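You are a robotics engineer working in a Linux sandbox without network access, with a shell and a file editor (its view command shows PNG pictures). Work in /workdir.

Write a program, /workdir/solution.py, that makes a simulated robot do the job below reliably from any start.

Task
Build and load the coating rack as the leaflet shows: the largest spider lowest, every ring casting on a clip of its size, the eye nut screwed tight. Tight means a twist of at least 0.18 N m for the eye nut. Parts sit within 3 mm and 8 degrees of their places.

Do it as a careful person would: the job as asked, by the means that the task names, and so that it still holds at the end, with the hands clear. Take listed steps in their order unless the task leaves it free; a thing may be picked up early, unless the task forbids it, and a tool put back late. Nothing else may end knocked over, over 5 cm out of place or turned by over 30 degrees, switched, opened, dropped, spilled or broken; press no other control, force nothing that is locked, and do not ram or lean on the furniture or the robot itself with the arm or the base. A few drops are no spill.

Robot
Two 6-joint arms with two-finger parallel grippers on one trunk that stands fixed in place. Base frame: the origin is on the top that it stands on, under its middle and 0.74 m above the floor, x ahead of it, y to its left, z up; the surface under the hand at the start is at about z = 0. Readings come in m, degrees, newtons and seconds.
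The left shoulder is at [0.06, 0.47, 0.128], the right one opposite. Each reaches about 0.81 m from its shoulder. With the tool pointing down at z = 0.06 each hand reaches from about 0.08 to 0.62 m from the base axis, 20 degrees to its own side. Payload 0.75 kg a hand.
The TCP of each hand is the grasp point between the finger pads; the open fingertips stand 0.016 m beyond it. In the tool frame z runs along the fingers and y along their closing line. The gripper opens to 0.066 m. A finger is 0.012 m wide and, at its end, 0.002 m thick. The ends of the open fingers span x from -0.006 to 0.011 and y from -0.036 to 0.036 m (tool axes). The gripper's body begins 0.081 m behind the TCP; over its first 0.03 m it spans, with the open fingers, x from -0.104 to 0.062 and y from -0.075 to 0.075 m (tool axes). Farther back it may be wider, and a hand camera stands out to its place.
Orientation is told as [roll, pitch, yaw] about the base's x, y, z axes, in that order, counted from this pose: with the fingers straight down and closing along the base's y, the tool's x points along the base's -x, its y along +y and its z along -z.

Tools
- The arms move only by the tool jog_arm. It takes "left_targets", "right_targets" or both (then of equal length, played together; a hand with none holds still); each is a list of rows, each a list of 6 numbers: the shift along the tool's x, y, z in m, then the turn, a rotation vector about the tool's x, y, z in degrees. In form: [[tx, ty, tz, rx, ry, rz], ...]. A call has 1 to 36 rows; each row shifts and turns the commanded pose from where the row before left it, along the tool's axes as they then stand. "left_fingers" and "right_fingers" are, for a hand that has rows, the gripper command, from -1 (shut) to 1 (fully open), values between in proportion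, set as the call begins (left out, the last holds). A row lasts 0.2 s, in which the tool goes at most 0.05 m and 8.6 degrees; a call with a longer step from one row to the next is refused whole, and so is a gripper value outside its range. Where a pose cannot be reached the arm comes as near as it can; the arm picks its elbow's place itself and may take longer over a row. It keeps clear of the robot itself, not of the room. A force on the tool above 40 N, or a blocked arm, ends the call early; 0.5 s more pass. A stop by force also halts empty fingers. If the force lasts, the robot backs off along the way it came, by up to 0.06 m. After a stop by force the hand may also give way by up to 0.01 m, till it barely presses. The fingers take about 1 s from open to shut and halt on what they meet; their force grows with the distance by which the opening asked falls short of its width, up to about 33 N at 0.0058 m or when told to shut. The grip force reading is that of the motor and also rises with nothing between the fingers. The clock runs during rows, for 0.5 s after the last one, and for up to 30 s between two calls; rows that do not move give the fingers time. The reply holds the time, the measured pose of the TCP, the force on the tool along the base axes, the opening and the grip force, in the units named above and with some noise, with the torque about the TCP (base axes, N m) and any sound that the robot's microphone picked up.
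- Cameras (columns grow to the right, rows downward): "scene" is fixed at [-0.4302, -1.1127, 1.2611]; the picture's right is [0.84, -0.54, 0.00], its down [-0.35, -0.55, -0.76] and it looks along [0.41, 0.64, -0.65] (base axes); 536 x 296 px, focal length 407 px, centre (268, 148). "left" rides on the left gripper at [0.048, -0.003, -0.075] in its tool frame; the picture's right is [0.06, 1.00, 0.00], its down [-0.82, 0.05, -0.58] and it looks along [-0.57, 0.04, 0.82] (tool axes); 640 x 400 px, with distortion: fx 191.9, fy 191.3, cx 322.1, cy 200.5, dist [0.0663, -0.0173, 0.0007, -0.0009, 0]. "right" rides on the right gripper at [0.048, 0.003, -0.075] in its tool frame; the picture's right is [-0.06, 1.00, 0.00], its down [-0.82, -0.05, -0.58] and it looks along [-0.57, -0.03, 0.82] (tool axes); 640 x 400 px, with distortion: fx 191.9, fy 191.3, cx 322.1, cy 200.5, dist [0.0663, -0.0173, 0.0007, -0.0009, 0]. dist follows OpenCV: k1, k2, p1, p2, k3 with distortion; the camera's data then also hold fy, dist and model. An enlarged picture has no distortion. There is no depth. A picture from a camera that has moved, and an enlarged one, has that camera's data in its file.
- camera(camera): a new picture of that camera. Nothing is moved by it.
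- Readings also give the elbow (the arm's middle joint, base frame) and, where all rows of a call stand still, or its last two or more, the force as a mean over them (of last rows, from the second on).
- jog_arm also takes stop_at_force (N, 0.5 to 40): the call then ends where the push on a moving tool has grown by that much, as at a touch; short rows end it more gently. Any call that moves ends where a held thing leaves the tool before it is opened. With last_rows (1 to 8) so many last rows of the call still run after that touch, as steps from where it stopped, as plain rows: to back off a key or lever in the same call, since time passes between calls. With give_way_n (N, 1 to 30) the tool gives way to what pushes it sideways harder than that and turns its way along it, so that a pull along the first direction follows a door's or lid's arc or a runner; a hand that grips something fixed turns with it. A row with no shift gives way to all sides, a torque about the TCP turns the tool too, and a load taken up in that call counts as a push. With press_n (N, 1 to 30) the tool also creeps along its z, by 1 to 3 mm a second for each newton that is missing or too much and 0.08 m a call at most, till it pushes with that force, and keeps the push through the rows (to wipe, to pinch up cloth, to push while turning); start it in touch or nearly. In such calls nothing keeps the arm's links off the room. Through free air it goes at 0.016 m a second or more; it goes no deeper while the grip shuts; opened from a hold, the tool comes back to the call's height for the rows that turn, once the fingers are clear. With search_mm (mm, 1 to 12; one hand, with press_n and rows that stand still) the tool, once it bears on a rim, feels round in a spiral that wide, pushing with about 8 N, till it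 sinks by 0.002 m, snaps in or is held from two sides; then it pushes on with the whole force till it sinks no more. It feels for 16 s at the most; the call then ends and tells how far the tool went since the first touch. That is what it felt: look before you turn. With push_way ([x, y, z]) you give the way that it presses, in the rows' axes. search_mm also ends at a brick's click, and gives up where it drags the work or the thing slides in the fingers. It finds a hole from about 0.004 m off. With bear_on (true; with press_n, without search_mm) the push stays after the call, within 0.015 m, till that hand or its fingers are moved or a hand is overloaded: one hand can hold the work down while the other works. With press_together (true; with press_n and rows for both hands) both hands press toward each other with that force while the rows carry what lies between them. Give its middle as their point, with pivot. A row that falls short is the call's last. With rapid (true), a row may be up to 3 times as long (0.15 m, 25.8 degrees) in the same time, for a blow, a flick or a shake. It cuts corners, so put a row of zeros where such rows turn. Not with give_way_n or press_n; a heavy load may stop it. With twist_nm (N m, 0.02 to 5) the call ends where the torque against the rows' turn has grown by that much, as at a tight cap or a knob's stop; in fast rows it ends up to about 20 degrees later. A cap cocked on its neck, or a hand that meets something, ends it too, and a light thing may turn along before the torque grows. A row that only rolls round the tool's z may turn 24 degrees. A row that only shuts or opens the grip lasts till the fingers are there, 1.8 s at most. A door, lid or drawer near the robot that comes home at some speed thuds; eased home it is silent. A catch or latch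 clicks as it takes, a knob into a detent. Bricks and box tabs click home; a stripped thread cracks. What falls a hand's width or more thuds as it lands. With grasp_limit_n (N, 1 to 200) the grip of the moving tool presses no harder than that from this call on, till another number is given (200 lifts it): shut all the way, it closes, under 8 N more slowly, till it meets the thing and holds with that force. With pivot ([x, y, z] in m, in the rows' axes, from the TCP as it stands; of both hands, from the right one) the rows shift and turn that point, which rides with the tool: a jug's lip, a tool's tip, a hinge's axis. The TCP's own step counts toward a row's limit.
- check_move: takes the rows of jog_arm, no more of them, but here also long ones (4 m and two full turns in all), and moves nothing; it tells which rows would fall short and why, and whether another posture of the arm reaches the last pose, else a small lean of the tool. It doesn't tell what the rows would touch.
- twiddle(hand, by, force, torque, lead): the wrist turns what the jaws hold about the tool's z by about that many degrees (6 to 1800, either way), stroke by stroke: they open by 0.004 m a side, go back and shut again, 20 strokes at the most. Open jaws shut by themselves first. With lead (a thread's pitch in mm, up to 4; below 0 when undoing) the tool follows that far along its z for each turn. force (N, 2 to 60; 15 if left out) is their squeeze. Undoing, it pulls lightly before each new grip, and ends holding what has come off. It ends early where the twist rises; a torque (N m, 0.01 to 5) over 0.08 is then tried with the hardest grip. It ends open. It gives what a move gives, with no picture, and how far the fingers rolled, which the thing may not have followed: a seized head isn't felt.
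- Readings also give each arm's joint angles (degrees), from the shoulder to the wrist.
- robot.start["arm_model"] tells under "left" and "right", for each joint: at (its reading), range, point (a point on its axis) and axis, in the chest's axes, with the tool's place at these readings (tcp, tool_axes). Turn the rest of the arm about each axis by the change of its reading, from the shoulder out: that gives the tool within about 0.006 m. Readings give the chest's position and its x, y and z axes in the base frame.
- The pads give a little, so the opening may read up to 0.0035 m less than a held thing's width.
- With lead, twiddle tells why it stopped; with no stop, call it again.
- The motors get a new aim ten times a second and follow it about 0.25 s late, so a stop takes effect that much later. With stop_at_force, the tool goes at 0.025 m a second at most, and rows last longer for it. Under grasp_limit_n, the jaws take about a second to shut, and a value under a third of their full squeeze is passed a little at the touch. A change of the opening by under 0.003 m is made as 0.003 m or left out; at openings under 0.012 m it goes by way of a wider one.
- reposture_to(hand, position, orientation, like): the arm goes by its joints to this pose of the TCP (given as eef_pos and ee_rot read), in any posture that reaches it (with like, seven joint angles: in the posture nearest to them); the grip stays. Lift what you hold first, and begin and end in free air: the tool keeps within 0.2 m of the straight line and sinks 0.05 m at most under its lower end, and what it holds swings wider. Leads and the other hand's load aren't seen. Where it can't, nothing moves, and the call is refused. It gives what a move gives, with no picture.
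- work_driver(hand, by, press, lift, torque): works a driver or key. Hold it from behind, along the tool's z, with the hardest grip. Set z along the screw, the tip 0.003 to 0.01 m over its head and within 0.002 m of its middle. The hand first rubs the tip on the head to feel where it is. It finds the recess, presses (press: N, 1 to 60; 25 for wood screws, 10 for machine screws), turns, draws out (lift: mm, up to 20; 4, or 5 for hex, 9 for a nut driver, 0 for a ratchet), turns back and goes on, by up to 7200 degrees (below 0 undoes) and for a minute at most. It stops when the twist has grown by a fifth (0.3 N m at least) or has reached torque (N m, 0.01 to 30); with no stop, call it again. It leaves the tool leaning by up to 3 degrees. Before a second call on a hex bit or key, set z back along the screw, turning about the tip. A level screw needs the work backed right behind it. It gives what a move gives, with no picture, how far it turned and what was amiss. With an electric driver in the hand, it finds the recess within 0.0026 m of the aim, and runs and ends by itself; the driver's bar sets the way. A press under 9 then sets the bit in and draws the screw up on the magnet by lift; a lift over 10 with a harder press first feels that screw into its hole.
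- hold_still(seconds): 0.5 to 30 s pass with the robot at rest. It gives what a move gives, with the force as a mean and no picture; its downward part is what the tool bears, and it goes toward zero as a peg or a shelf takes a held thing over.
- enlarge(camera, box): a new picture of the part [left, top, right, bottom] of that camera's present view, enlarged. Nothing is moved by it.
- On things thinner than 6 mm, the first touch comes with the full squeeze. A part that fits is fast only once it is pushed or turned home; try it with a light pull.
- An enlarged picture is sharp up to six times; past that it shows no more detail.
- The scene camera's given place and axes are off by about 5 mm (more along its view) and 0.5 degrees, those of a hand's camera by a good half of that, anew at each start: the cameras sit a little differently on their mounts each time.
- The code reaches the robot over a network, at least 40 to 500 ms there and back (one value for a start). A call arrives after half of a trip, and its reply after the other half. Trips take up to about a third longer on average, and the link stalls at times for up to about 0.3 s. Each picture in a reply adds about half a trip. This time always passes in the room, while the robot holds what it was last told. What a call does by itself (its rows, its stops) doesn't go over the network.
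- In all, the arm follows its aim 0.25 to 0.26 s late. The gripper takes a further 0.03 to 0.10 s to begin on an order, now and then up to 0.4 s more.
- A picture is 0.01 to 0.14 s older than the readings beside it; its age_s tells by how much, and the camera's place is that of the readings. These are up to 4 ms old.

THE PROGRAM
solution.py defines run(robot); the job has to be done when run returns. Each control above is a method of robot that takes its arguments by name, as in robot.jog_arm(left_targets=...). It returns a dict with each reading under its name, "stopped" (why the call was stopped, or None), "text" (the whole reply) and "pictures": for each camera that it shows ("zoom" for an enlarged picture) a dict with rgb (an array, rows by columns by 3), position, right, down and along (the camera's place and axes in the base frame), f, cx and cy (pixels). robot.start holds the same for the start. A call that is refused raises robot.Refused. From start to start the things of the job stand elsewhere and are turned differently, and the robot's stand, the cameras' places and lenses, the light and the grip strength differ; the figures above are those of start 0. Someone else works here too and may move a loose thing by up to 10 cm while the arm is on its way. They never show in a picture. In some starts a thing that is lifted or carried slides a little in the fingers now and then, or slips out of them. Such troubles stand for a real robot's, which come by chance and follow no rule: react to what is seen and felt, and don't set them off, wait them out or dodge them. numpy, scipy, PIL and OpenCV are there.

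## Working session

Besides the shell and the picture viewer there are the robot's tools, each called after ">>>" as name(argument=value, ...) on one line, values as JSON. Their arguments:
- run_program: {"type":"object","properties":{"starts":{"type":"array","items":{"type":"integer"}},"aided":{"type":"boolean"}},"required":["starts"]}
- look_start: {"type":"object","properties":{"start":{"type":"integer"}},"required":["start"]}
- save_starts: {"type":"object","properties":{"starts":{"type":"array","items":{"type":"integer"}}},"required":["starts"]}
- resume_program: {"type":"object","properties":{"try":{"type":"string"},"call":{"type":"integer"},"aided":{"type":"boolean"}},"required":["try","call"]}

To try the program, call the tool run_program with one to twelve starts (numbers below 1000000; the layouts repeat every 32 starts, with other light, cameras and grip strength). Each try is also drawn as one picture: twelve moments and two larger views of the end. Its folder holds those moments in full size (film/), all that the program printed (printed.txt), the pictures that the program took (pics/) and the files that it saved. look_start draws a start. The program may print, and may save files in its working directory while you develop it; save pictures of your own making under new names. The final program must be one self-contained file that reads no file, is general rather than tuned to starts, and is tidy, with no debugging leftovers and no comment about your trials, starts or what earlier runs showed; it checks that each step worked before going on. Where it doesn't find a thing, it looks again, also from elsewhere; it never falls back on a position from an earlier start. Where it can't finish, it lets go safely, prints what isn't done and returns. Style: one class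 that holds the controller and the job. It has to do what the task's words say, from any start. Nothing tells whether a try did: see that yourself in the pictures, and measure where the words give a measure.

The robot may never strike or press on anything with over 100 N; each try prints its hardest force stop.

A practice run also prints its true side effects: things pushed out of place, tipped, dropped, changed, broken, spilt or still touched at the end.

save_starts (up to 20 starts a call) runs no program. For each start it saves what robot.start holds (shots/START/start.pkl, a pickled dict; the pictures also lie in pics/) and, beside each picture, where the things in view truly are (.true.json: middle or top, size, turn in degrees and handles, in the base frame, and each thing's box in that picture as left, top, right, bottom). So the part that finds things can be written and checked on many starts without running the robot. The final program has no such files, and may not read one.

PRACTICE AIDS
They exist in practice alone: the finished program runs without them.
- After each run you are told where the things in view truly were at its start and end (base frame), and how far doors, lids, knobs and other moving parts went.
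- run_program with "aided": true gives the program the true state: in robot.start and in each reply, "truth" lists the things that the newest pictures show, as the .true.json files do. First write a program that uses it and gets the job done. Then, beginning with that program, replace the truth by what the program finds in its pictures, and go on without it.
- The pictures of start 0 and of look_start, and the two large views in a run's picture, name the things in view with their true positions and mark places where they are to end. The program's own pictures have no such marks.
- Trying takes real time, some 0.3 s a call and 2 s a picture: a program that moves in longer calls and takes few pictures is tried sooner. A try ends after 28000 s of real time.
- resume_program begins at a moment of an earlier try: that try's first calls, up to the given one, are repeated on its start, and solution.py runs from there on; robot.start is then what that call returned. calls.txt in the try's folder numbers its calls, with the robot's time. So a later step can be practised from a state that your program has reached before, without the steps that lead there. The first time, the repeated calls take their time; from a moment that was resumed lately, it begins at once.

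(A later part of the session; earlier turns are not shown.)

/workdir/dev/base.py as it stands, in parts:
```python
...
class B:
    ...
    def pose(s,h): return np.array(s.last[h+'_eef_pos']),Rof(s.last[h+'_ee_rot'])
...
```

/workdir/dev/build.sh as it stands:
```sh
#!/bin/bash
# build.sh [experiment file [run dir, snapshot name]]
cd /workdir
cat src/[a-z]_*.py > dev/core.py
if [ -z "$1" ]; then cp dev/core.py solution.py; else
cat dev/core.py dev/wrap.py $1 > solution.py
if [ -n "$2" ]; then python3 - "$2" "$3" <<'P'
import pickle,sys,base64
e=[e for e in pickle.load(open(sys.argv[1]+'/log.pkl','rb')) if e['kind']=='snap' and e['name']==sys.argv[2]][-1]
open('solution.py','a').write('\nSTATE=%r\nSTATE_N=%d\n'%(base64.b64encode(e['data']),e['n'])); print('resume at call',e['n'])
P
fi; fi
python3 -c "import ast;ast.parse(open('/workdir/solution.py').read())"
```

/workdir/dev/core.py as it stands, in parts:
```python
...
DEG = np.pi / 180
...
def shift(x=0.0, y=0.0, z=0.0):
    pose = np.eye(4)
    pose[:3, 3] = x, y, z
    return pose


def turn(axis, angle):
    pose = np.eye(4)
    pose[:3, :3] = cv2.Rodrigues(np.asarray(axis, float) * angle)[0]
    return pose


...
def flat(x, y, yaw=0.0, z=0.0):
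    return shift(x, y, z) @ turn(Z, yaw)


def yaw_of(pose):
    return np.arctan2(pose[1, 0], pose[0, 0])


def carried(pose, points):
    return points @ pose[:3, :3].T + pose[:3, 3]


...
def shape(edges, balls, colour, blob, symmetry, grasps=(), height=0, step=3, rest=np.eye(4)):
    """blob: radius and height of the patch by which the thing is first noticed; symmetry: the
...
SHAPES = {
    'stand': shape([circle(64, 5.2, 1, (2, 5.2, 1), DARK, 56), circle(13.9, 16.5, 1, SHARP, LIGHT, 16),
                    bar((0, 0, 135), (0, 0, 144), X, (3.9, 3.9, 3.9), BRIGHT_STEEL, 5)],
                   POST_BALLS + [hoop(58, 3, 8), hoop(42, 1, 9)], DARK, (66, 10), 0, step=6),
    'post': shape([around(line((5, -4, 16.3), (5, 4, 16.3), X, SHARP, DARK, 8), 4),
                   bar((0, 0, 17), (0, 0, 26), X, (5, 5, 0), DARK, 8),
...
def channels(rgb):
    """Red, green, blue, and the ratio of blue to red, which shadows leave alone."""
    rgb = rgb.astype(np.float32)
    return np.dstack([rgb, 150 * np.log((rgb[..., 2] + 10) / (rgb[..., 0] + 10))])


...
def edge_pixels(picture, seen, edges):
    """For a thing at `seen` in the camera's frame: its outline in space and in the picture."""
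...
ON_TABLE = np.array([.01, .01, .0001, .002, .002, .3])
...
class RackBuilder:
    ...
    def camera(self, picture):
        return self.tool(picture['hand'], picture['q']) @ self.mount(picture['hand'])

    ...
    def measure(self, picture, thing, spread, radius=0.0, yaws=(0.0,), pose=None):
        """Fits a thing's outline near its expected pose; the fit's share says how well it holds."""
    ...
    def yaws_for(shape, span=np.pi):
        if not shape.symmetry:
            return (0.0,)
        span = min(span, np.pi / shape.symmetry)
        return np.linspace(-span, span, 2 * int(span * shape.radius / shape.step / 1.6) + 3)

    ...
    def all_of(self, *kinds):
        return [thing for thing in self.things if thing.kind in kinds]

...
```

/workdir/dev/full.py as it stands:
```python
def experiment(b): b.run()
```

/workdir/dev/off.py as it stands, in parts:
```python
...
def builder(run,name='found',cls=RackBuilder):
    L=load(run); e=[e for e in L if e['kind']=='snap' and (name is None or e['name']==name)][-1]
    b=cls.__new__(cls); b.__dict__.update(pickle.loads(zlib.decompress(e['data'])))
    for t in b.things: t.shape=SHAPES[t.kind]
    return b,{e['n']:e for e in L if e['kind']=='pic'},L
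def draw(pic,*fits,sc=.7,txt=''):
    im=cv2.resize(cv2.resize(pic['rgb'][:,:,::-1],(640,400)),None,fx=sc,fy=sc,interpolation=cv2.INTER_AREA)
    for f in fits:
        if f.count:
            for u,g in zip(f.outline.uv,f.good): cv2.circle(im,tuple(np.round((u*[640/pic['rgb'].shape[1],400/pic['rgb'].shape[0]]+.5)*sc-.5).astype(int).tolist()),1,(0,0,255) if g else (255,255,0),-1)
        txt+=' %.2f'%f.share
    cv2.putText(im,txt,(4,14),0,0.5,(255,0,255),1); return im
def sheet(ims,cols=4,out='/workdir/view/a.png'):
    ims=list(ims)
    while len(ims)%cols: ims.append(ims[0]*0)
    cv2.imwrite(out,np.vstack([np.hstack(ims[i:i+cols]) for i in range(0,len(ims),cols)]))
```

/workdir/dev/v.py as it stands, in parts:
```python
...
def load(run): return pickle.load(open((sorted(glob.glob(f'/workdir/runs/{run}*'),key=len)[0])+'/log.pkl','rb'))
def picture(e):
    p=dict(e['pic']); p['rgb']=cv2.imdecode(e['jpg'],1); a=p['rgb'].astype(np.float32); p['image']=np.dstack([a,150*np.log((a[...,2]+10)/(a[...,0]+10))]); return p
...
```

View /workdir/runs/034_start2/film.png

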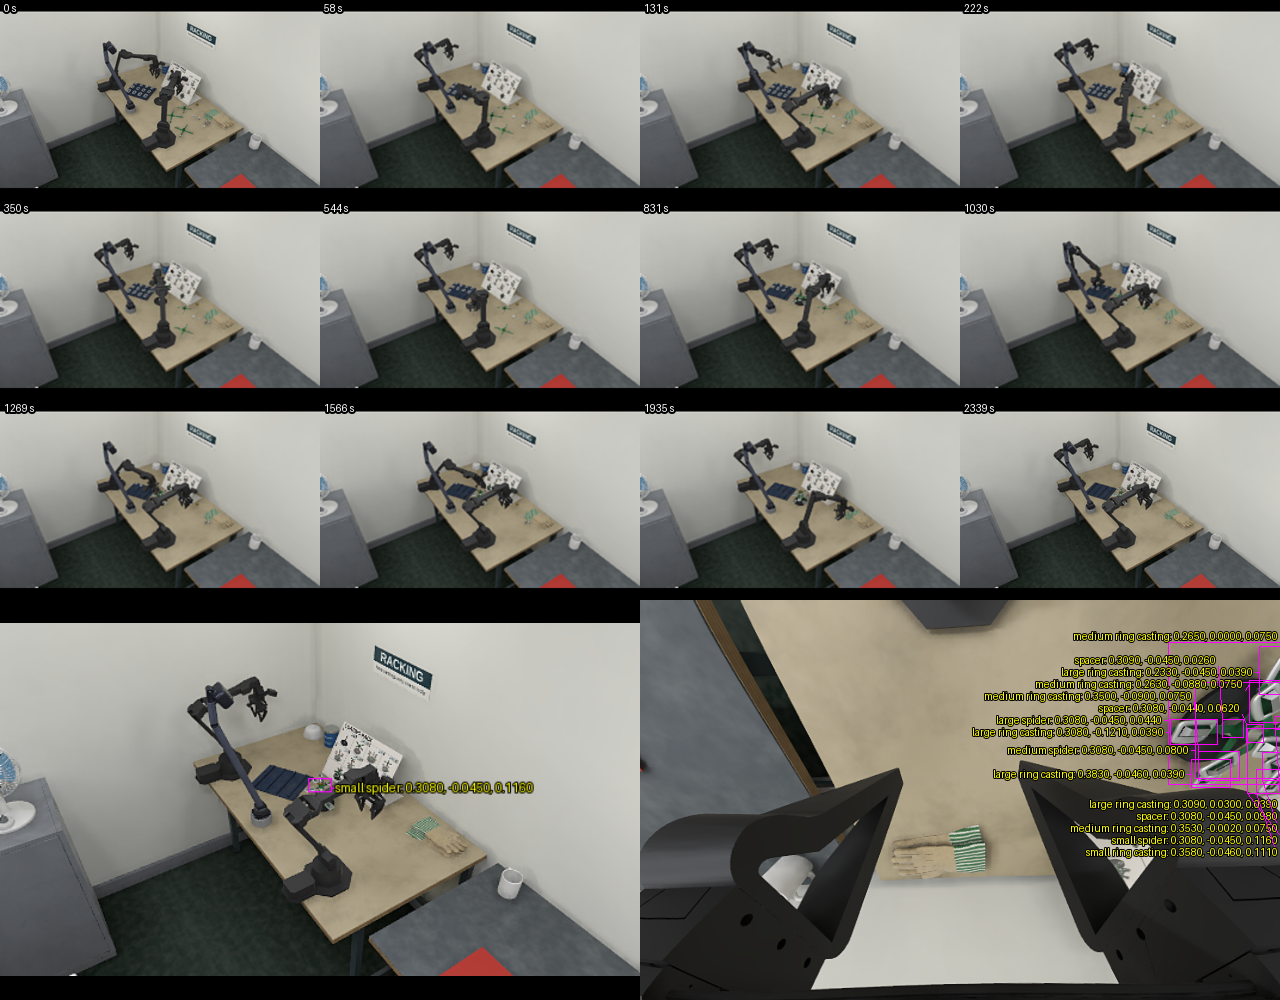

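```bash
cd /workdir; cat dev/v.py dev/c.py dev/tr.py; python3 dev/c.py 034_start2 844:935 | cut -c1-170
```

```text
"""v.py run  n1,n2,..|a:b  [cols scale] : pictures with their best/last fits;  v.py run list"""
import pickle,sys,cv2,numpy as np,glob
def load(run): return pickle.load(open((sorted(glob.glob(f'/workdir/runs/{run}*'),key=len)[0])+'/log.pkl','rb'))
def picture(e):
    p=dict(e['pic']); p['rgb']=cv2.imdecode(e['jpg'],1); a=p['rgb'].astype(np.float32); p['image']=np.dstack([a,150*np.log((a[...,2]+10)/(a[...,0]+10))]); return p
if __name__=='__main__':
    L=load(sys.argv[1]); P={e['n']:e for e in L if e['kind']=='pic'}; F={}
    for e in L:
        if e['kind']=='fit': F.setdefault(e['n'],[]).append(e)
    if sys.argv[2]=='list':
        a,b=map(int,sys.argv[3].split(':')) if len(sys.argv)>3 else (0,1e9)
        for n,e in P.items():
            if a<=n<=b:
                fs=sorted(F.get(n,[]),key=lambda f:-f['share'])[:3]
                print(n,e['pic']['hand'][0],'full' if 'dist' in e['pic'] else 'z%.1f'%(e['pic']['f']/192),'; '.join('%s %.2f %d (%.0f,%.0f,%.0f)'%(f['what'],f['share'],f['count'],*f['pose'][:3,3]*1e3) for f in fs))
        sys.exit()
    ns=[]
    for part in sys.argv[2].split(','):
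        if ':' in part: a,b=map(int,part.split(':')); ns+=[n for n in P if a<=n<=b]
        else: ns.append(int(part))
    cols=int(sys.argv[3]) if len(sys.argv)>3 else 3; sc=float(sys.argv[4]) if len(sys.argv)>4 else .8
    ims=[]
    for n in ns:
        im=picture(P[n])['rgb'][:,:,::-1]; im=cv2.copyMakeBorder(im,0,max(0,400-im.shape[0]),0,max(0,640-im.shape[1]),0)[:400,:640]
        im=cv2.resize(im,None,fx=sc,fy=sc,interpolation=cv2.INTER_AREA if sc<1 else cv2.INTER_CUBIC); txt=str(n); done=[]
        for f in sorted(F.get(n,[]),key=lambda f:-f['share']):
            if f['uv'] is None or any(np.linalg.norm(f['pose'][:3,3]-d)<.012 for d in done): continue
            if done and f['share']<.45: continue
            done.append(f['pose'][:3,3]); txt+=' %s %.2f'%(f['what'],f['share'])
            for u,g in zip(f['uv'].astype(float),f['good']): cv2.circle(im,tuple(np.round((u+.5)*sc-.5).astype(int).tolist()),1,(0,0,255) if g else (255,255,0),-1)
        cv2.putText(im,txt,(4,14),0,0.5,(255,0,255),1); ims.append(im)
    while len(ims)%cols: ims.append(ims[0]*0)
    cv2.imwrite('/workdir/view/a.png',np.vstack([np.hstack(ims[i:i+cols]) for i in range(0,len(ims),cols)]))
"""c.py run a:b : the calls"""
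from off import *
L=load(sys.argv[1]); a,b=map(int,sys.argv[2].split(':'))
for e in L:
    if not a<=e['n']<=b: continue
    if e['kind']=='call':
        h='left' if 'left_targets' in e['kw'] or e['kw'].get('hand')=='left' else 'right'; r=e['r']
        print(e['n'],e['name'][:3],h[0],len(e['kw'].get(h+'_targets',[])),{k:v for k,v in e['kw'].items() if 'targets' not in k and e['name']=='jog_arm'} or '','t%.0f'%r['time_s'],(np.array(r[h+'_eef_pos'])*1e3).round(1),r[h+'_ee_rot'],'F',r[h+'_wrist_force'],'T',r[h+'_torque'],'w',r[h+'_gripper_width'],r[h+'_finger_force'],(r['stopped'] or '')[:70])
    if e['kind']=='fit': print('    ',e['n'],e['what'],'%.2f'%e['share'],e['count'],'moved',tw(inv(e['before'])@e['pose']).round(1))
    if e['kind']=='settle': print('     settle',e['calls'],e['ok'],e['err'].round(1))
"""tr.py run a:b name : truth of a thing over the pictures"""
from off import *
L=load(sys.argv[1]); a,b=map(int,sys.argv[2].split(':')); last=None
for e in L:
    if e['kind']=='pic' and a<=e['n']<=b and e['truth']:
        s=[(t['name'],t.get('centre'),t['yaw'],t['tilt']) for t in e['truth'] if any(k in t['name'] for k in sys.argv[3:])]
        if s!=last: print(e['n'],s)
        last=s
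845 jog r 2 {'right_fingers': 0.5272727272727271} t1825 [301.  -33.5 184.2] [1.6, 29.8, -176.1] F [0.3, 0.6, -1.1] T [0.01, -0.03, 0.03] w 0.05 0.0 
846 jog r 36  t1833 [ 548.8 -414.9  198. ] [-4.8, 13.1, 34.1] F [-4.7, -1.2, -2.9] T [0.04, -0.04, -0.02] w 0.05 0.0 
847 jog r 21  t1838 [ 507.6 -536.7   49. ] [-2.7, 34.9, -3.2] F [0.9, -0.2, 0.9] T [0.01, 0.05, 0.0] w 0.05 0.2 
     848 lying nut 0.84 47 moved [ 1.7  0.2  0.9 -0.  -1.6  0.3]
849 jog r 6  t1841 [ 507.9 -534.5   24.4] [-2.6, 35.5, -4.3] F [-0.8, 0.3, 1.2] T [-0.03, 0.06, 0.0] w 0.05 0.2 
850 rep r 0  t1842 [ 508.7 -534.2   24.2] [-2.6, 35.2, -4.1] F [2.8, 0.4, -1.5] T [-0.03, -0.01, 0.01] w 0.05 0.1 
     settle 1 True [-1.1 -0.8  1.4  0.1 -0.1 -0.4]
     851 lying nut 0.77 43 moved [ 0.3  0.   0.2 -0.  -0.1  0. ]
852 jog r 6  t1844 [ 510.2 -534.1   19.4] [-1.4, 34.7, -2.6] F [0.8, -1.9, 14.6] T [0.5, -0.3, 0.09] w 0.05 0.2 
853 rep r 0  t1845 [ 510.1 -534.1   19.3] [-1.4, 34.7, -2.6] F [1.4, -1.0, 14.9] T [0.57, -0.3, 0.02] w 0.05 0.0 
854 rep r 0  t1846 [ 510.1 -534.1   19.3] [-1.3, 34.7, -2.6] F [-4.1, 0.0, 15.6] T [0.65, -0.4, -0.06] w 0.05 0.2 
855 rep r 0  t1848 [ 510.1 -534.1   19.2] [-1.4, 34.7, -2.6] F [-3.8, -1.0, 16.6] T [0.69, -0.44, 0.02] w 0.05 0.1 
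856 rep r 0  t1848 [ 510.1 -534.1   19.2] [-1.4, 34.7, -2.6] F [-1.3, -1.1, 18.5] T [0.81, -0.5, -0.07] w 0.05 0.1 
857 rep r 0  t1850 [ 510.1 -534.1   19.2] [-1.5, 34.7, -2.6] F [1.0, -1.0, 21.4] T [0.87, -0.45, -0.02] w 0.05 0.0 
858 rep r 0  t1851 [ 510.2 -534.1   19.1] [-1.4, 34.7, -2.5] F [0.9, -1.9, 22.1] T [0.88, -0.43, -0.02] w 0.05 0.1 
859 rep r 0  t1852 [ 510.3 -534.2   19.2] [-1.6, 34.7, -2.5] F [1.7, -1.5, 23.5] T [0.97, -0.48, -0.03] w 0.05 0.0 
860 rep r 0  t1853 [ 510.3 -534.1   19. ] [-1.6, 34.6, -2.4] F [1.9, -3.5, 23.6] T [0.96, -0.48, -0.05] w 0.0496 0.0 
     settle 8 False [ 1.7 -0.7 -5.   0.  -0.7 -1.8]
861 jog r 2 {'right_fingers': -1.0} t1855 [ 512.2 -508.9   19.4] [-1.1, 34.7, -0.2] F [-3.0, 5.2, 24.7] T [0.35, -0.58, 0.16] w 0.0 23.5 
862 jog r 9  t1857 [ 512.7 -508.6   54.4] [-1.3, 34.2, -0.6] F [0.9, -0.3, -1.2] T [0.01, -0.07, 0.0] w 0.0 24.0 
863 jog r 6  t1859 [ 513.7 -507.8   85.1] [-1.4, 34.0, -1.0] F [0.8, 0.6, -1.5] T [-0.04, -0.06, 0.0] w 0.0 23.9 
864 jog r 2 {'right_fingers': 0.5272727272727271} t1861 [ 514.3 -508.5   87.3] [-1.6, 33.6, -1.1] F [2.8, -0.2, -1.6] T [0.02, 0.09, -0.02] w 0.0507 0.0 
865 jog r 7  t1863 [ 528.  -509.1  114.8] [-2.0, 29.0, -1.3] F [-4.6, 0.9, 0.1] T [0.01, 0.02, 0.01] w 0.0507 0.1 
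866 jog r 22  t1869 [ 408.2 -496.9  333.6] [-3.7, -11.9, 2.8] F [2.3, 0.6, 2.1] T [-0.03, 0.08, -0.06] w 0.0507 0.1 
867 jog r 2 {'right_fingers': 1.0} t1870 [ 408.1 -496.9  333.6] [-3.7, -11.9, 2.8] F [0.7, 0.2, 0.8] T [0.02, -0.02, -0.02] w 0.0656 0.0 
     868 nut 0.72 26 moved [  3.4   6.6   0.   -0.    0.  -69.5]
     868 lying nut 0.91 51 moved [-26.8   6.1  27.4  -0.1  95.8 -21.1]
     869 nut 0.65 24 moved [  8.    7.7  -0.    0.   -0.1 -68.4]
     869 lying nut 0.93 52 moved [-22.7   6.3  27.1  -1.1  97.9 -20.5]
870 jog r 2 {'right_fingers': 0.5272727272727271} t1883 [ 407.4 -496.9  333.8] [-3.7, -11.9, 2.8] F [1.4, -0.2, -0.9] T [0.01, -0.01, -0.03] w 0.0507 0.2 
871 jog r 21  t1888 [ 498.1 -507.6   47. ] [-3.1, 35.3, 12.2] F [0.8, 0.3, 0.7] T [-0.03, 0.05, 0.02] w 0.0507 0.1 
     872 lying nut 0.89 50 moved [-0.3  0.  -0.2 -0.  -0.   0. ]
873 jog r 6  t1891 [ 497.7 -508.9   25.7] [-3.2, 35.2, 12.2] F [0.8, 0.5, 1.4] T [-0.03, 0.07, -0.01] w 0.0507 0.1 
874 rep r 0  t1892 [ 498.  -509.2   27.5] [-3.2, 35.0, 12.0] F [-0.3, 0.5, -1.4] T [0.01, -0.05, 0.04] w 0.0507 0.1 
     settle 1 True [-0.4 -0.1  0.4  0.1 -0.1  0.3]
     875 lying nut 0.79 44 moved [-13.7   0.7   3.2  -0.1  28.5  -5.5]
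876 jog r 14  t1896 [ 499.4 -508.3   21.1] [-3.5, 36.0, 40.8] F [5.0, -0.7, 1.4] T [-0.02, -0.07, -0.09] w 0.0507 0.5 
877 rep r 0  t1897 [ 499.4 -508.2   20.9] [-3.4, 35.9, 40.8] F [0.8, -2.3, 5.0] T [-0.11, -0.14, -0.06] w 0.0507 0.1 
878 rep r 0  t1898 [ 499.1 -508.    20.7] [-3.4, 36.0, 40.7] F [-0.7, -1.9, 6.7] T [-0.14, -0.29, -0.03] w 0.051 0.9 
879 rep r 0  t1899 [ 498.6 -507.6   20.3] [-3.4, 36.1, 40.6] F [-1.8, -2.8, 8.8] T [-0.12, -0.48, -0.07] w 0.051 0.9 
880 rep r 0  t1900 [ 498.7 -507.6   20.5] [-3.2, 36.4, 40.5] F [-3.7, -2.4, 8.8] T [-0.14, -0.51, -0.06] w 0.051 1.1 
881 rep r 0  t1901 [ 498.9 -507.5   20.4] [-3.4, 36.3, 40.3] F [0.5, -2.5, 8.6] T [-0.12, -0.37, -0.21] w 0.0507 0.2 
882 rep r 0  t1902 [ 499.  -506.7   20.4] [-3.3, 35.9, 40.4] F [2.5, -2.3, 7.5] T [-0.17, -0.34, -0.16] w 0.051 0.9 
883 rep r 0  t1903 [ 498.9 -506.9   20.4] [-3.6, 36.2, 40.5] F [-0.7, -1.9, 11.0] T [-0.09, -0.57, -0.19] w 0.0507 1.1 
884 rep r 0  t1904 [ 498.8 -507.    20.3] [-3.7, 36.4, 40.5] F [-3.4, -4.1, 12.2] T [-0.2, -0.63, -0.16] w 0.051 1.2 
     settle 8 False [ 2.1 -2.8 -0.6  0.5  0.2  1.3]
885 jog r 2 {'right_fingers': -1.0} t1906 [ 498.3 -504.6   18.2] [-2.5, 36.1, 41.6] F [-3.1, -4.1, 9.6] T [-0.07, -0.48, -0.12] w 0.0347 32.9 
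886 jog r 8  t1908 [ 498.1 -503.5   52.4] [-2.3, 36.1, 41.9] F [-0.1, 0.3, -1.5] T [0.05, -0.03, 0.04] w 0.0347 33.2 
887 jog r 33  t1916 [ 418.3 -458.6   66.2] [-1.2, -48.7, 65.1] F [1.4, -0.3, 0.8] T [-0.01, 0.0, 0.1] w 0.0347 33.1 
888 jog r 7  t1918 [ 417.2 -459.3   37.1] [-1.4, -48.8, 65.3] F [0.2, -1.0, 0.5] T [0.01, 0.02, 0.07] w 0.0347 33.1 
889 rep r 0  t1919 [ 417.2 -459.1   38. ] [-1.7, -48.8, 65.7] F [1.8, -0.5, -2.2] T [-0.06, -0.02, -0.08] w 0.0347 33.3 
890 rep r 0  t1920 [ 416.7 -458.1   39.9] [-1.6, -49.3, 65.7] F [2.3, -0.2, -3.2] T [0.0, 0.02, 0.03] w 0.0347 32.7 
     settle 2 True [ 0.4  1.6  0.6 -0.2 -0.  -0.3]
891 jog r 5  t1922 [ 418.5 -457.2   34.7] [-1.2, -49.7, 65.0] F [-1.1, 1.0, 6.3] T [0.09, 0.1, 0.02] w 0.0347 33.0 
892 jog r 2 {'right_fingers': 0.5272727272727271} t1923 [ 417.7 -458.1   31.5] [-1.3, -49.1, 65.2] F [-0.1, 0.4, 0.5] T [0.08, 0.0, -0.03] w 0.0507 0.1 
893 jog r 7  t1926 [ 416.3 -458.6   63.8] [-0.8, -48.6, 64.8] F [-1.1, -0.1, -2.3] T [-0.02, -0.02, -0.04] w 0.0507 0.1 
894 jog r 2 {'right_fingers': 0.09090909090909083} t1927 [ 416.6 -458.5   64.4] [-0.7, -48.6, 64.6] F [0.3, -0.3, -1.3] T [0.05, 0.06, 0.06] w 0.0357 0.1 
895 jog r 33  t1935 [ 430.8 -468.9   49.2] [-2.3, 7.8, -25.9] F [0.0, -0.4, 1.0] T [0.02, 0.07, 0.0] w 0.0357 0.1 
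     896 nut 0.00 0 moved [ 4.4 -4.4  0.  -0.  -0.  -0. ]
897 jog r 7  t1938 [ 430.8 -468.8   79.1] [-2.5, 7.8, -26.0] F [-0.2, -0.3, -2.3] T [-0.01, -0.08, -0.01] w 0.0357 0.0 
898 jog r 19  t1942 [ 384.5 -476.5  320.1] [-3.4, 1.2, 2.1] F [-0.3, 0.3, -1.4] T [-0.05, 0.0, -0.03] w 0.0357 0.1 
899 jog r 2 {'right_fingers': 1.0} t1944 [ 384.5 -476.3  320.5] [-3.3, 1.1, 2.1] F [0.3, 0.9, -1.5] T [-0.06, -0.03, -0.02] w 0.0656 0.0 
     900 nut 0.69 25 moved [ 6.  -6.9  0.   0.   0.  75.8]
     900 lying nut 0.91 51 moved [-26.5   5.1  23.1  -0.1  86.1 -19. ]
     901 nut 0.06 2 moved [  5.8  18.3   0.   -0.   -0.  -36. ]
     901 lying nut 0.89 50 moved [-23.    5.2  23.3  -0.4  87.9 -19.1]
902 jog r 2 {'right_fingers': 0.5272727272727271} t1957 [ 384.4 -476.7  322.4] [-3.2, 1.0, 2.0] F [-1.3, 0.6, -2.1] T [0.04, -0.06, -0.01] w 0.0507 0.1 
903 jog r 19  t1962 [ 471.1 -431.2   46.6] [-2.8, 34.9, 2.4] F [0.3, -0.6, 0.3] T [-0.01, 0.07, -0.02] w 0.0507 0.1 
     904 lying nut 0.79 44 moved [ 4.6 -0.  -0.2 -0.  -8.8  1.9]
905 jog r 8  t1965 [ 469.3 -432.8   20.3] [-2.8, 34.9, -6.6] F [1.2, -0.6, 1.5] T [-0.01, 0.08, -0.02] w 0.0507 0.2 
906 rep r 0  t1966 [ 468.2 -433.3   24.9] [-2.8, 34.8, -6.6] F [4.1, -1.0, -1.6] T [0.02, -0.07, 0.02] w 0.0507 0.0 
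     settle 1 True [ 0.4  0.9 -0.2 -0.   0.   0.1]
     907 lying nut 0.68 38 moved [-3.9 -1.2 -5.6 -0.  11.4 -2.4]
908 jog r 9  t1969 [ 463.7 -428.7   13.6] [-3.1, 35.3, 4.5] F [2.5, 1.6, 8.9] T [0.11, 0.1, -0.26] w 0.0507 0.1 
909 rep r 0  t1970 [ 463.7 -428.7   13.9] [-3.1, 35.3, 5.0] F [2.0, 0.2, -0.4] T [0.02, 0.02, -0.05] w 0.0507 0.2 
910 rep r 0  t1971 [ 463.8 -428.7   14. ] [-2.8, 35.2, 5.6] F [3.6, 0.3, 0.0] T [-0.09, 0.1, -0.03] w 0.0507 0.0 
911 rep r 0  t1972 [ 463.8 -428.8   14. ] [-2.6, 35.0, 5.6] F [6.7, 1.5, 5.5] T [-0.17, 0.05, 0.1] w 0.0507 0.1 
912 rep r 0  t1973 [ 463.8 -428.8   14. ] [-2.6, 35.0, 5.6] F [-0.2, 0.0, 5.1] T [-0.13, 0.04, 0.04] w 0.0507 0.1 
913 rep r 0  t1974 [ 463.9 -428.9   14. ] [-2.7, 35.0, 5.4] F [0.6, 1.2, 4.0] T [-0.13, 0.0, 0.01] w 0.0507 0.1 
     settle 5 True [-0.1  0.5 -0.8 -0.  -0.3 -0.1]
914 jog r 2 {'right_fingers': -1.0} t1976 [ 464.1 -435.1   13.9] [-2.7, 35.2, 4.7] F [-3.1, -1.0, 3.5] T [-0.03, -0.02, -0.04] w 0.035 33.1 
915 jog r 7  t1978 [ 465.4 -433.5   49.7] [-2.9, 35.2, 4.6] F [-0.8, -0.2, -1.5] T [0.0, -0.05, 0.03] w 0.035 32.7 
916 jog r 26  t1984 [ 362.1 -245.1   78.1] [-2.0, -53.3, -19.0] F [0.6, 1.7, -1.5] T [0.0, 0.0, -0.06] w 0.035 32.8 
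917 jog r 7  t1986 [ 361.9 -246.    49.7] [-2.1, -53.3, -18.9] F [-0.5, 1.2, -0.5] T [-0.02, 0.0, -0.05] w 0.035 33.2 
918 rep r 0  t1988 [ 362.7 -246.9   50. ] [-2.4, -53.3, -18.5] F [1.1, 0.4, -1.9] T [-0.03, -0.04, 0.05] w 0.035 34.0 
919 rep r 0  t1988 [ 362.7 -246.6   51. ] [-2.0, -53.2, -18.9] F [0.2, -0.6, -1.3] T [-0.01, 0.02, 0.04] w 0.035 33.4 
920 rep r 0  t1990 [ 363.  -246.    52.2] [-2.1, -53.3, -18.7] F [0.7, 0.5, -2.7] T [-0.03, -0.04, -0.03] w 0.035 33.2 
     settle 3 True [ 1.1 -0.7  0.1  0.2  0.3 -0.3]
921 jog r 6  t1992 [ 362.4 -245.7   43.1] [-1.8, -53.0, -18.7] F [0.0, 0.3, 1.0] T [0.03, 0.04, 0.01] w 0.035 32.9 
922 jog r 2 {'right_fingers': 0.5272727272727271} t1993 [ 362.5 -246.    42.6] [-1.6, -53.1, -19.1] F [-0.1, -0.4, 0.8] T [0.06, 0.05, 0.0] w 0.05 0.3 
923 jog r 7  t1995 [ 361.5 -247.    77.6] [-2.1, -53.0, -19.0] F [0.8, 0.3, -1.0] T [0.05, 0.03, 0.04] w 0.05 0.0 
924 jog r 2 {'right_fingers': 0.09090909090909083} t1997 [ 361.7 -246.8   78.1] [-2.0, -53.0, -19.1] F [0.7, 0.5, -1.3] T [0.01, 0.0, 0.02] w 0.036 0.0 
925 jog r 33  t2005 [ 369.2 -255.7   51.5] [-2.2, 10.7, 68.5] F [0.7, -0.5, 0.7] T [0.0, 0.06, -0.02] w 0.036 0.0 
     926 nut 0.89 41 moved [-0.1  3.4  0.  -0.1  0.  -6.7]
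927 jog r 8  t2008 [ 365.5 -253.4   28.4] [-2.3, 10.3, 62.0] F [0.2, 0.2, 1.4] T [-0.07, 0.0, 0.04] w 0.036 0.0 
     settle 0 True [-0.9  0.4  1.2 -0.3  0.3  0.1]
     928 nut 0.83 38 moved [ 0.  -0.5  0.   0.   0.  -1. ]
929 jog r 5  t2010 [ 366.5 -255.9   16.2] [-2.6, 10.1, 61.2] F [-0.4, 0.5, 1.0] T [-0.04, 0.05, -0.01] w 0.036 0.1 
930 rep r 0  t2011 [ 363.7 -252.7   17.5] [-2.5, 10.1, 61.7] F [0.9, 0.5, -2.0] T [-0.05, -0.03, -0.01] w 0.036 0.0 
931 rep r 0  t2012 [ 366.5 -253.9   19.5] [-2.5, 9.7, 61.3] F [-1.4, -0.6, -0.3] T [-0.02, 0.05, 0.03] w 0.036 0.1 
932 rep r 0  t2013 [ 366.4 -254.2   16.1] [-2.7, 10.0, 61.6] F [0.1, 0.5, 3.3] T [0.05, 0.01, -0.04] w 0.036 0.1 
933 rep r 0  t2014 [ 364.2 -254.9   16.4] [-2.2, 10.4, 61.4] F [0.7, 1.6, -1.8] T [0.02, -0.06, 0.0] w 0.036 0.2 
934 rep r 0  t2015 [ 365.9 -254.    19. ] [-2.4, 9.8, 61.4] F [1.4, 1.1, -1.9] T [-0.04, 0.07, -0.07] w 0.036 0.0 
935 rep r 0  t2016 [ 366.4 -255.1   17.1] [-2.7, 10.0, 61.3] F [1.5, 0.6, 0.8] T [-0.01, 0.07, -0.01] w 0.036 0.0 
     settle 6 True [ 0.2 -0.9  0.7  0.2  0.  -0. ]
```

```bash
cd /workdir; python3 dev/v.py 034_start2 848,851,869,872,875,901,904,907,926 3 .66; python3 dev/tr.py 034_start2 844:935 nut; python3 - <<'P'
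import sys; sys.path.insert(0,'/workdir/dev')
from off import *
L=load('034_start2')
for e in L:
    if e['kind']=='fit' and e['what']=='lying nut' and e['n']<930:
        P=e['pose']; print(e['n'],'%.2f'%e['share'],(carried(P,np.array([0,0,.0295]))*1e3).round(1),(carried(P,np.array([0,0,.008]))*1e3).round(1),'axis yaw %.0f'%(np.arctan2(P[1,2],P[0,2])/DEG))
import json,glob
c=0
for s in range(32):
    for f in glob.glob(f'/workdir/shots/{s}/pics/*right.true.json')+glob.glob(f'/workdir/shots/{s}/pics/*scene.true.json'):
        T=json.load(open(f)); T=T if isinstance(T,list) else T.get('things',T)
        n=[t for t in T if 'nut' in t['name']]
        if n: print(s,n[0].get('centre'),n[0].get('tilt'),end='; '); break
P
```

```text
848 [('eye nut', [0.494, -0.531, 0.008], 85.0, 103)]
868 [('eye nut', [0.482, -0.511, 0.008], 102.0, 103)]
896 [('eye nut', [0.454, -0.431, 0.008], 95.0, 103)]
900 []
848 0.84 [ 497.5 -533.     7.7] [ 476.6 -530.5   12.1] axis yaw -7
851 0.77 [ 497.7 -532.7    7.7] [ 476.8 -530.3   12.1] axis yaw -7
868 0.91 [ 485.4 -510.9    7.3] [ 464.6 -513.9   11.9] axis yaw 8
869 0.93 [ 485.9 -510.5    8.2] [ 465.1 -514.1   12.3] axis yaw 10
872 0.89 [ 485.8 -510.8    8.3] [ 465.  -514.5   12.4] axis yaw 10
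875 0.79 [ 485.4 -510.6    8.4] [ 469.  -523.9   12.4] axis yaw 39
900 0.91 [ 458.2 -432.4    7.3] [ 437.2 -431.7   11.9] axis yaw -2
901 0.89 [ 458.6 -432.1    7.5] [ 437.6 -432.1   12. ] axis yaw -0
904 0.79 [ 458.  -432.     7.5] [ 437.3 -428.7   12. ] axis yaw -9
907 0.68 [ 452.1 -429.1    7.5] [ 431.1 -430.    12. ] axis yaw 3
2 [0.494, -0.531, 0.008] 103; 
```

View /workdir/view/a.png

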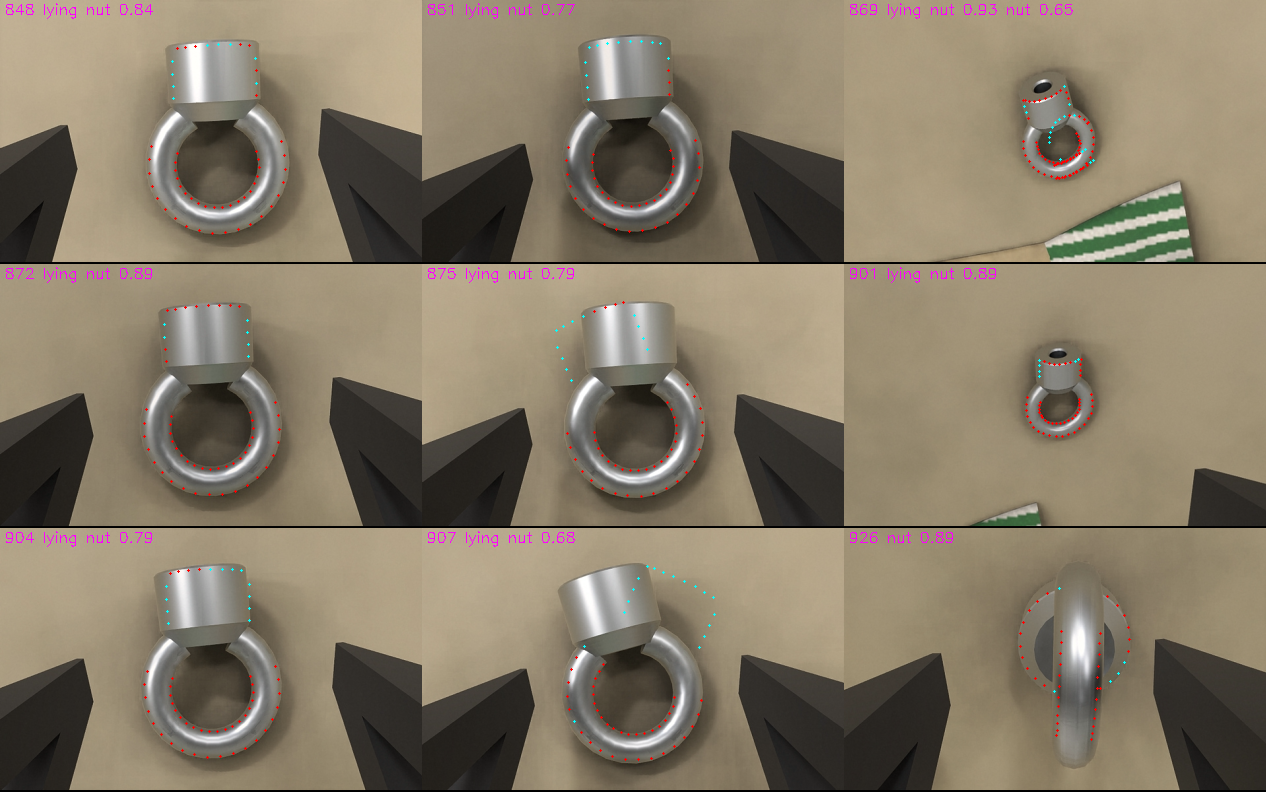

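```bash
cd /workdir; cat dev/off.py; cat > dev/w2.py <<'P'
from off import *
import glob,os
for d in sorted(glob.glob('/workdir/runs/03[0-9]_*'))+sorted(glob.glob('/workdir/runs/02[89]_*')):
    try: L=load(os.path.basename(d))
    except Exception: continue
    calls={e['n']:e for e in L if e['kind']=='call'}; F=[]
    for e in L:
        if e['kind']=='settle' and e['ok'] and e['calls']:
            for n in range(e['n']-e['calls']+1,e['n']+1):
                c=calls[n]; h='left' if 'left_targets' in c['kw'] or c['kw'].get('hand')=='left' else 'right'; F.append(c['r'][h+'_wrist_force'])
    F=np.array(F).reshape(-1,3)
    ly=[e['n'] for e in L if e['kind']=='fit' and e['what']=='lying nut' and e['share']>.62]
    if len(F): print(os.path.basename(d),len(F),'|F| 50/95/max',np.percentile(norm(F,axis=1),[50,95,100]).round(1),'Fz 95/99/max',np.percentile(F[:,2],[95,99,100]).round(1),'fails',sum(e['kind']=='settle' and not e['ok'] for e in L),'lying',sorted(set(ly)))
P
cd dev; python3 w2.py
```

```text
"""offline helper: a builder restored from a run's snapshot"""
import sys,zlib; sys.path.insert(0,'/workdir/dev')
from v import *
from core import *
np.set_printoptions(precision=2,suppress=True,linewidth=170)
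def tw(T): return to_twist(T)*[1e3,1e3,1e3,57.3,57.3,57.3]
def builder(run,name='found',cls=RackBuilder):
    L=load(run); e=[e for e in L if e['kind']=='snap' and (name is None or e['name']==name)][-1]
    b=cls.__new__(cls); b.__dict__.update(pickle.loads(zlib.decompress(e['data'])))
    for t in b.things: t.shape=SHAPES[t.kind]
    return b,{e['n']:e for e in L if e['kind']=='pic'},L
def draw(pic,*fits,sc=.7,txt=''):
    im=cv2.resize(cv2.resize(pic['rgb'][:,:,::-1],(640,400)),None,fx=sc,fy=sc,interpolation=cv2.INTER_AREA)
    for f in fits:
        if f.count:
            for u,g in zip(f.outline.uv,f.good): cv2.circle(im,tuple(np.round((u*[640/pic['rgb'].shape[1],400/pic['rgb'].shape[0]]+.5)*sc-.5).astype(int).tolist()),1,(0,0,255) if g else (255,255,0),-1)
        txt+=' %.2f'%f.share
    cv2.putText(im,txt,(4,14),0,0.5,(255,0,255),1); return im
def sheet(ims,cols=4,out='/workdir/view/a.png'):
    ims=list(ims)
    while len(ims)%cols: ims.append(ims[0]*0)
    cv2.imwrite(out,np.vstack([np.hstack(ims[i:i+cols]) for i in range(0,len(ims),cols)]))
030_start0 6 |F| 50/95/max [1.5 3.6 3.8] Fz 95/99/max [0.6 0.8 0.8] fails 0 lying [101, 107]
030_start12 87 |F| 50/95/max [1.7 3.6 4.6] Fz 95/99/max [0.9 1.7 3.5] fails 0 lying [91, 100]
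030_start13 176 |F| 50/95/max [2.  3.7 5.5] Fz 95/99/max [1.2 2.4 3. ] fails 1 lying [87, 94, 99, 782, 787]
030_start2 198 |F| 50/95/max [2.  5.2 7.2] Fz 95/99/max [1.3 1.9 3.9] fails 2 lying [98, 101, 848, 850]
030_start23 173 |F| 50/95/max [2.1 5.2 6.1] Fz 95/99/max [1.2 1.7 2.6] fails 2 lying []
030_start31 150 |F| 50/95/max [2.1 3.7 5.4] Fz 95/99/max [1.2 1.8 4.7] fails 2 lying [134]
030_start4 236 |F| 50/95/max [2.  4.7 7. ] Fz 95/99/max [1.3 2.5 5.5] fails 1 lying [100, 863, 867]
033_start23 134 |F| 50/95/max [3.  5.4 6.6] Fz 95/99/max [1.5 2.3 3.3] fails 1 lying []
034_start2 35 |F| 50/95/max [2.4 5.6 8.8] Fz 95/99/max [4.3 5.4 5.5] fails 2 lying [848, 851, 868, 869, 872, 875, 900, 901, 904, 907]
028_start0 270 |F| 50/95/max [ 1.9  4.5 13.4] Fz 95/99/max [ 0.9  3.2 13.1] fails 2 lying [101]
028_start11 245 |F| 50/95/max [ 2.1  5.6 10.2] Fz 95/99/max [1.4 4.5 8.3] fails 4 lying [95, 97, 693, 696, 707]
028_start2 67 |F| 50/95/max [2.4 4.6 5.8] Fz 95/99/max [1.2 1.6 1.6] fails 1 lying [100, 103]
028_start7 63 |F| 50/95/max [2.2 6.2 7. ] Fz 95/99/max [0.9 2.9 5.6] fails 0 lying []
029_start11 29 |F| 50/95/max [2.1 5.  5.8] Fz 95/99/max [1.6 1.8 1.9] fails 0 lying [693, 696]
```

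```bash
cd /workdir; dev/build.sh dev/full.py; cat > dev/w3.py <<'P'
from off import *
import core
cases=[('030_start13',[94,99,782,787]),('030_start2',[98,101,848,850]),('030_start4',[100,863,867]),('034_start2',[848,851,868,869,872,875,900,901,904]),('028_start11',[95,97,693,696])]
def shrink(p,k):
    q=dict(p); rgb=cv2.resize(p['rgb'],None,fx=k,fy=k,interpolation=cv2.INTER_AREA); q['rgb']=rgb; q['image']=channels(rgb)
    for key in('f','fy','cx','cy'):
        if key in p: q[key]=p[key]*k
    return q
ims=[]; rng=np.random.default_rng(0)
for run,ns in cases:
    b,P,L=builder(run,'19'); nut=b.all_of('lying nut')[0]; last=None
    for n in ns:
        for e in L:
            if e['kind']=='pic' and e['n']<=n and e['truth']:
                t=[t for t in e['truth'] if 'nut' in t['name']]
                if t: last=t[0]
        p=picture(P[n]); f=max([e for e in L if e['kind']=='fit' and e['n']==n and e['what']=='lying nut'],key=lambda e:e['share'])
        if last is None: print('no truth'); continue
        eye=carried(f['pose'],np.array([0,0,.0295])); 
        true=flat(0,0,last['yaw']*DEG)@SHAPES['lying nut'].rest; true=shift(*(eye-carried(true,np.array([0,0,.0295])))*(1,1,1))@true
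        scale=p['f']/norm(b.camera(p)[:3,3]-eye)*1e-3
        out=[]
        for k in (1,min(1,1.5/scale),min(1,1/scale)):
            q=shrink(p,k) if k<1 else p; errs=[]
            for d in (-8,0,8):
                st=shift(*eye)@turn(Z,d*DEG)@shift(*-eye)@true
                fit=b.measure(q,nut,ON_TABLE,.006,b.yaws_for(nut.shape,.12),pose=st); errs.append(yaw_of(fit.pose@inv(true))/DEG)
            out.append('%s %.2f'%(np.round(errs).astype(int),fit.share))
        print(run,n,'px/mm %.1f'%scale,*out)
        if scale>3:
            m=p['image'][...,3]; g=np.clip((m-np.median(m))*3+60,0,255).astype('u1'); o=edge_pixels(p,inv(b.camera(p))@true,nut.shape.edges)
            ims.append(draw(dict(rgb=np.dstack([g]*3)),SimpleNamespace(count=1,share=0,outline=o,good=np.ones(len(o.uv),bool)),sc=.5,txt=str(n)))
sheet(ims,4)
P
cd dev; python3 w3.py
```

```text
no truth
no truth
no truth
no truth
030_start2 98 px/mm 0.4 [-2 -2 -2] 0.80 [-2 -2 -2] 0.80 [-2 -2 -2] 0.80
030_start2 101 px/mm 2.4 [0 0 0] 0.91 [1 1 1] 0.96 [1 1 1] 0.93
030_start2 848 px/mm 6.0 [-1 -2 -1] 0.86 [0 0 0] 0.96 [-3  1  1] 0.91
030_start2 850 px/mm 5.8 [-1 -1 -1] 0.89 [-2  0  0] 0.98 [-3  1  1] 0.88
no truth
no truth
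no truth
034_start2 848 px/mm 5.8 [-1 -1 -1] 0.86 [-1 -1 -1] 1.00 [-2  0  0] 0.96
034_start2 851 px/mm 5.6 [-1 -1 -1] 0.79 [0 0 0] 1.00 [0 0 0] 0.91
034_start2 868 px/mm 0.5 [-6 -6 -6] 0.93 [-6 -6 -6] 0.93 [-6 -6 -6] 0.93
034_start2 869 px/mm 2.7 [-6 -6  1] 0.88 [-6  0  0] 0.88 [-4  1  1] 0.84
034_start2 872 px/mm 5.7 [-2 -2 -2] 0.91 [-3 -3  0] 0.96 [-4 -4  0] 0.93
034_start2 875 px/mm 5.7 [-1 -1 -1] 0.88 [-2 -2 -2] 1.00 [-4 -4  0] 0.93
034_start2 900 px/mm 0.5 [-6 -6 -5] 0.86 [-6 -6 -5] 0.86 [-6 -6 -5] 0.86
034_start2 901 px/mm 2.7 [-5  1  1] 0.89 [0 0 0] 0.89 [0 0 0] 0.88
034_start2 904 px/mm 5.7 [-14 -14  27] 0.75 [-3 -2 -2] 1.00 [-6 -1 -1] 0.93
no truth
no truth
no truth
no truth
```

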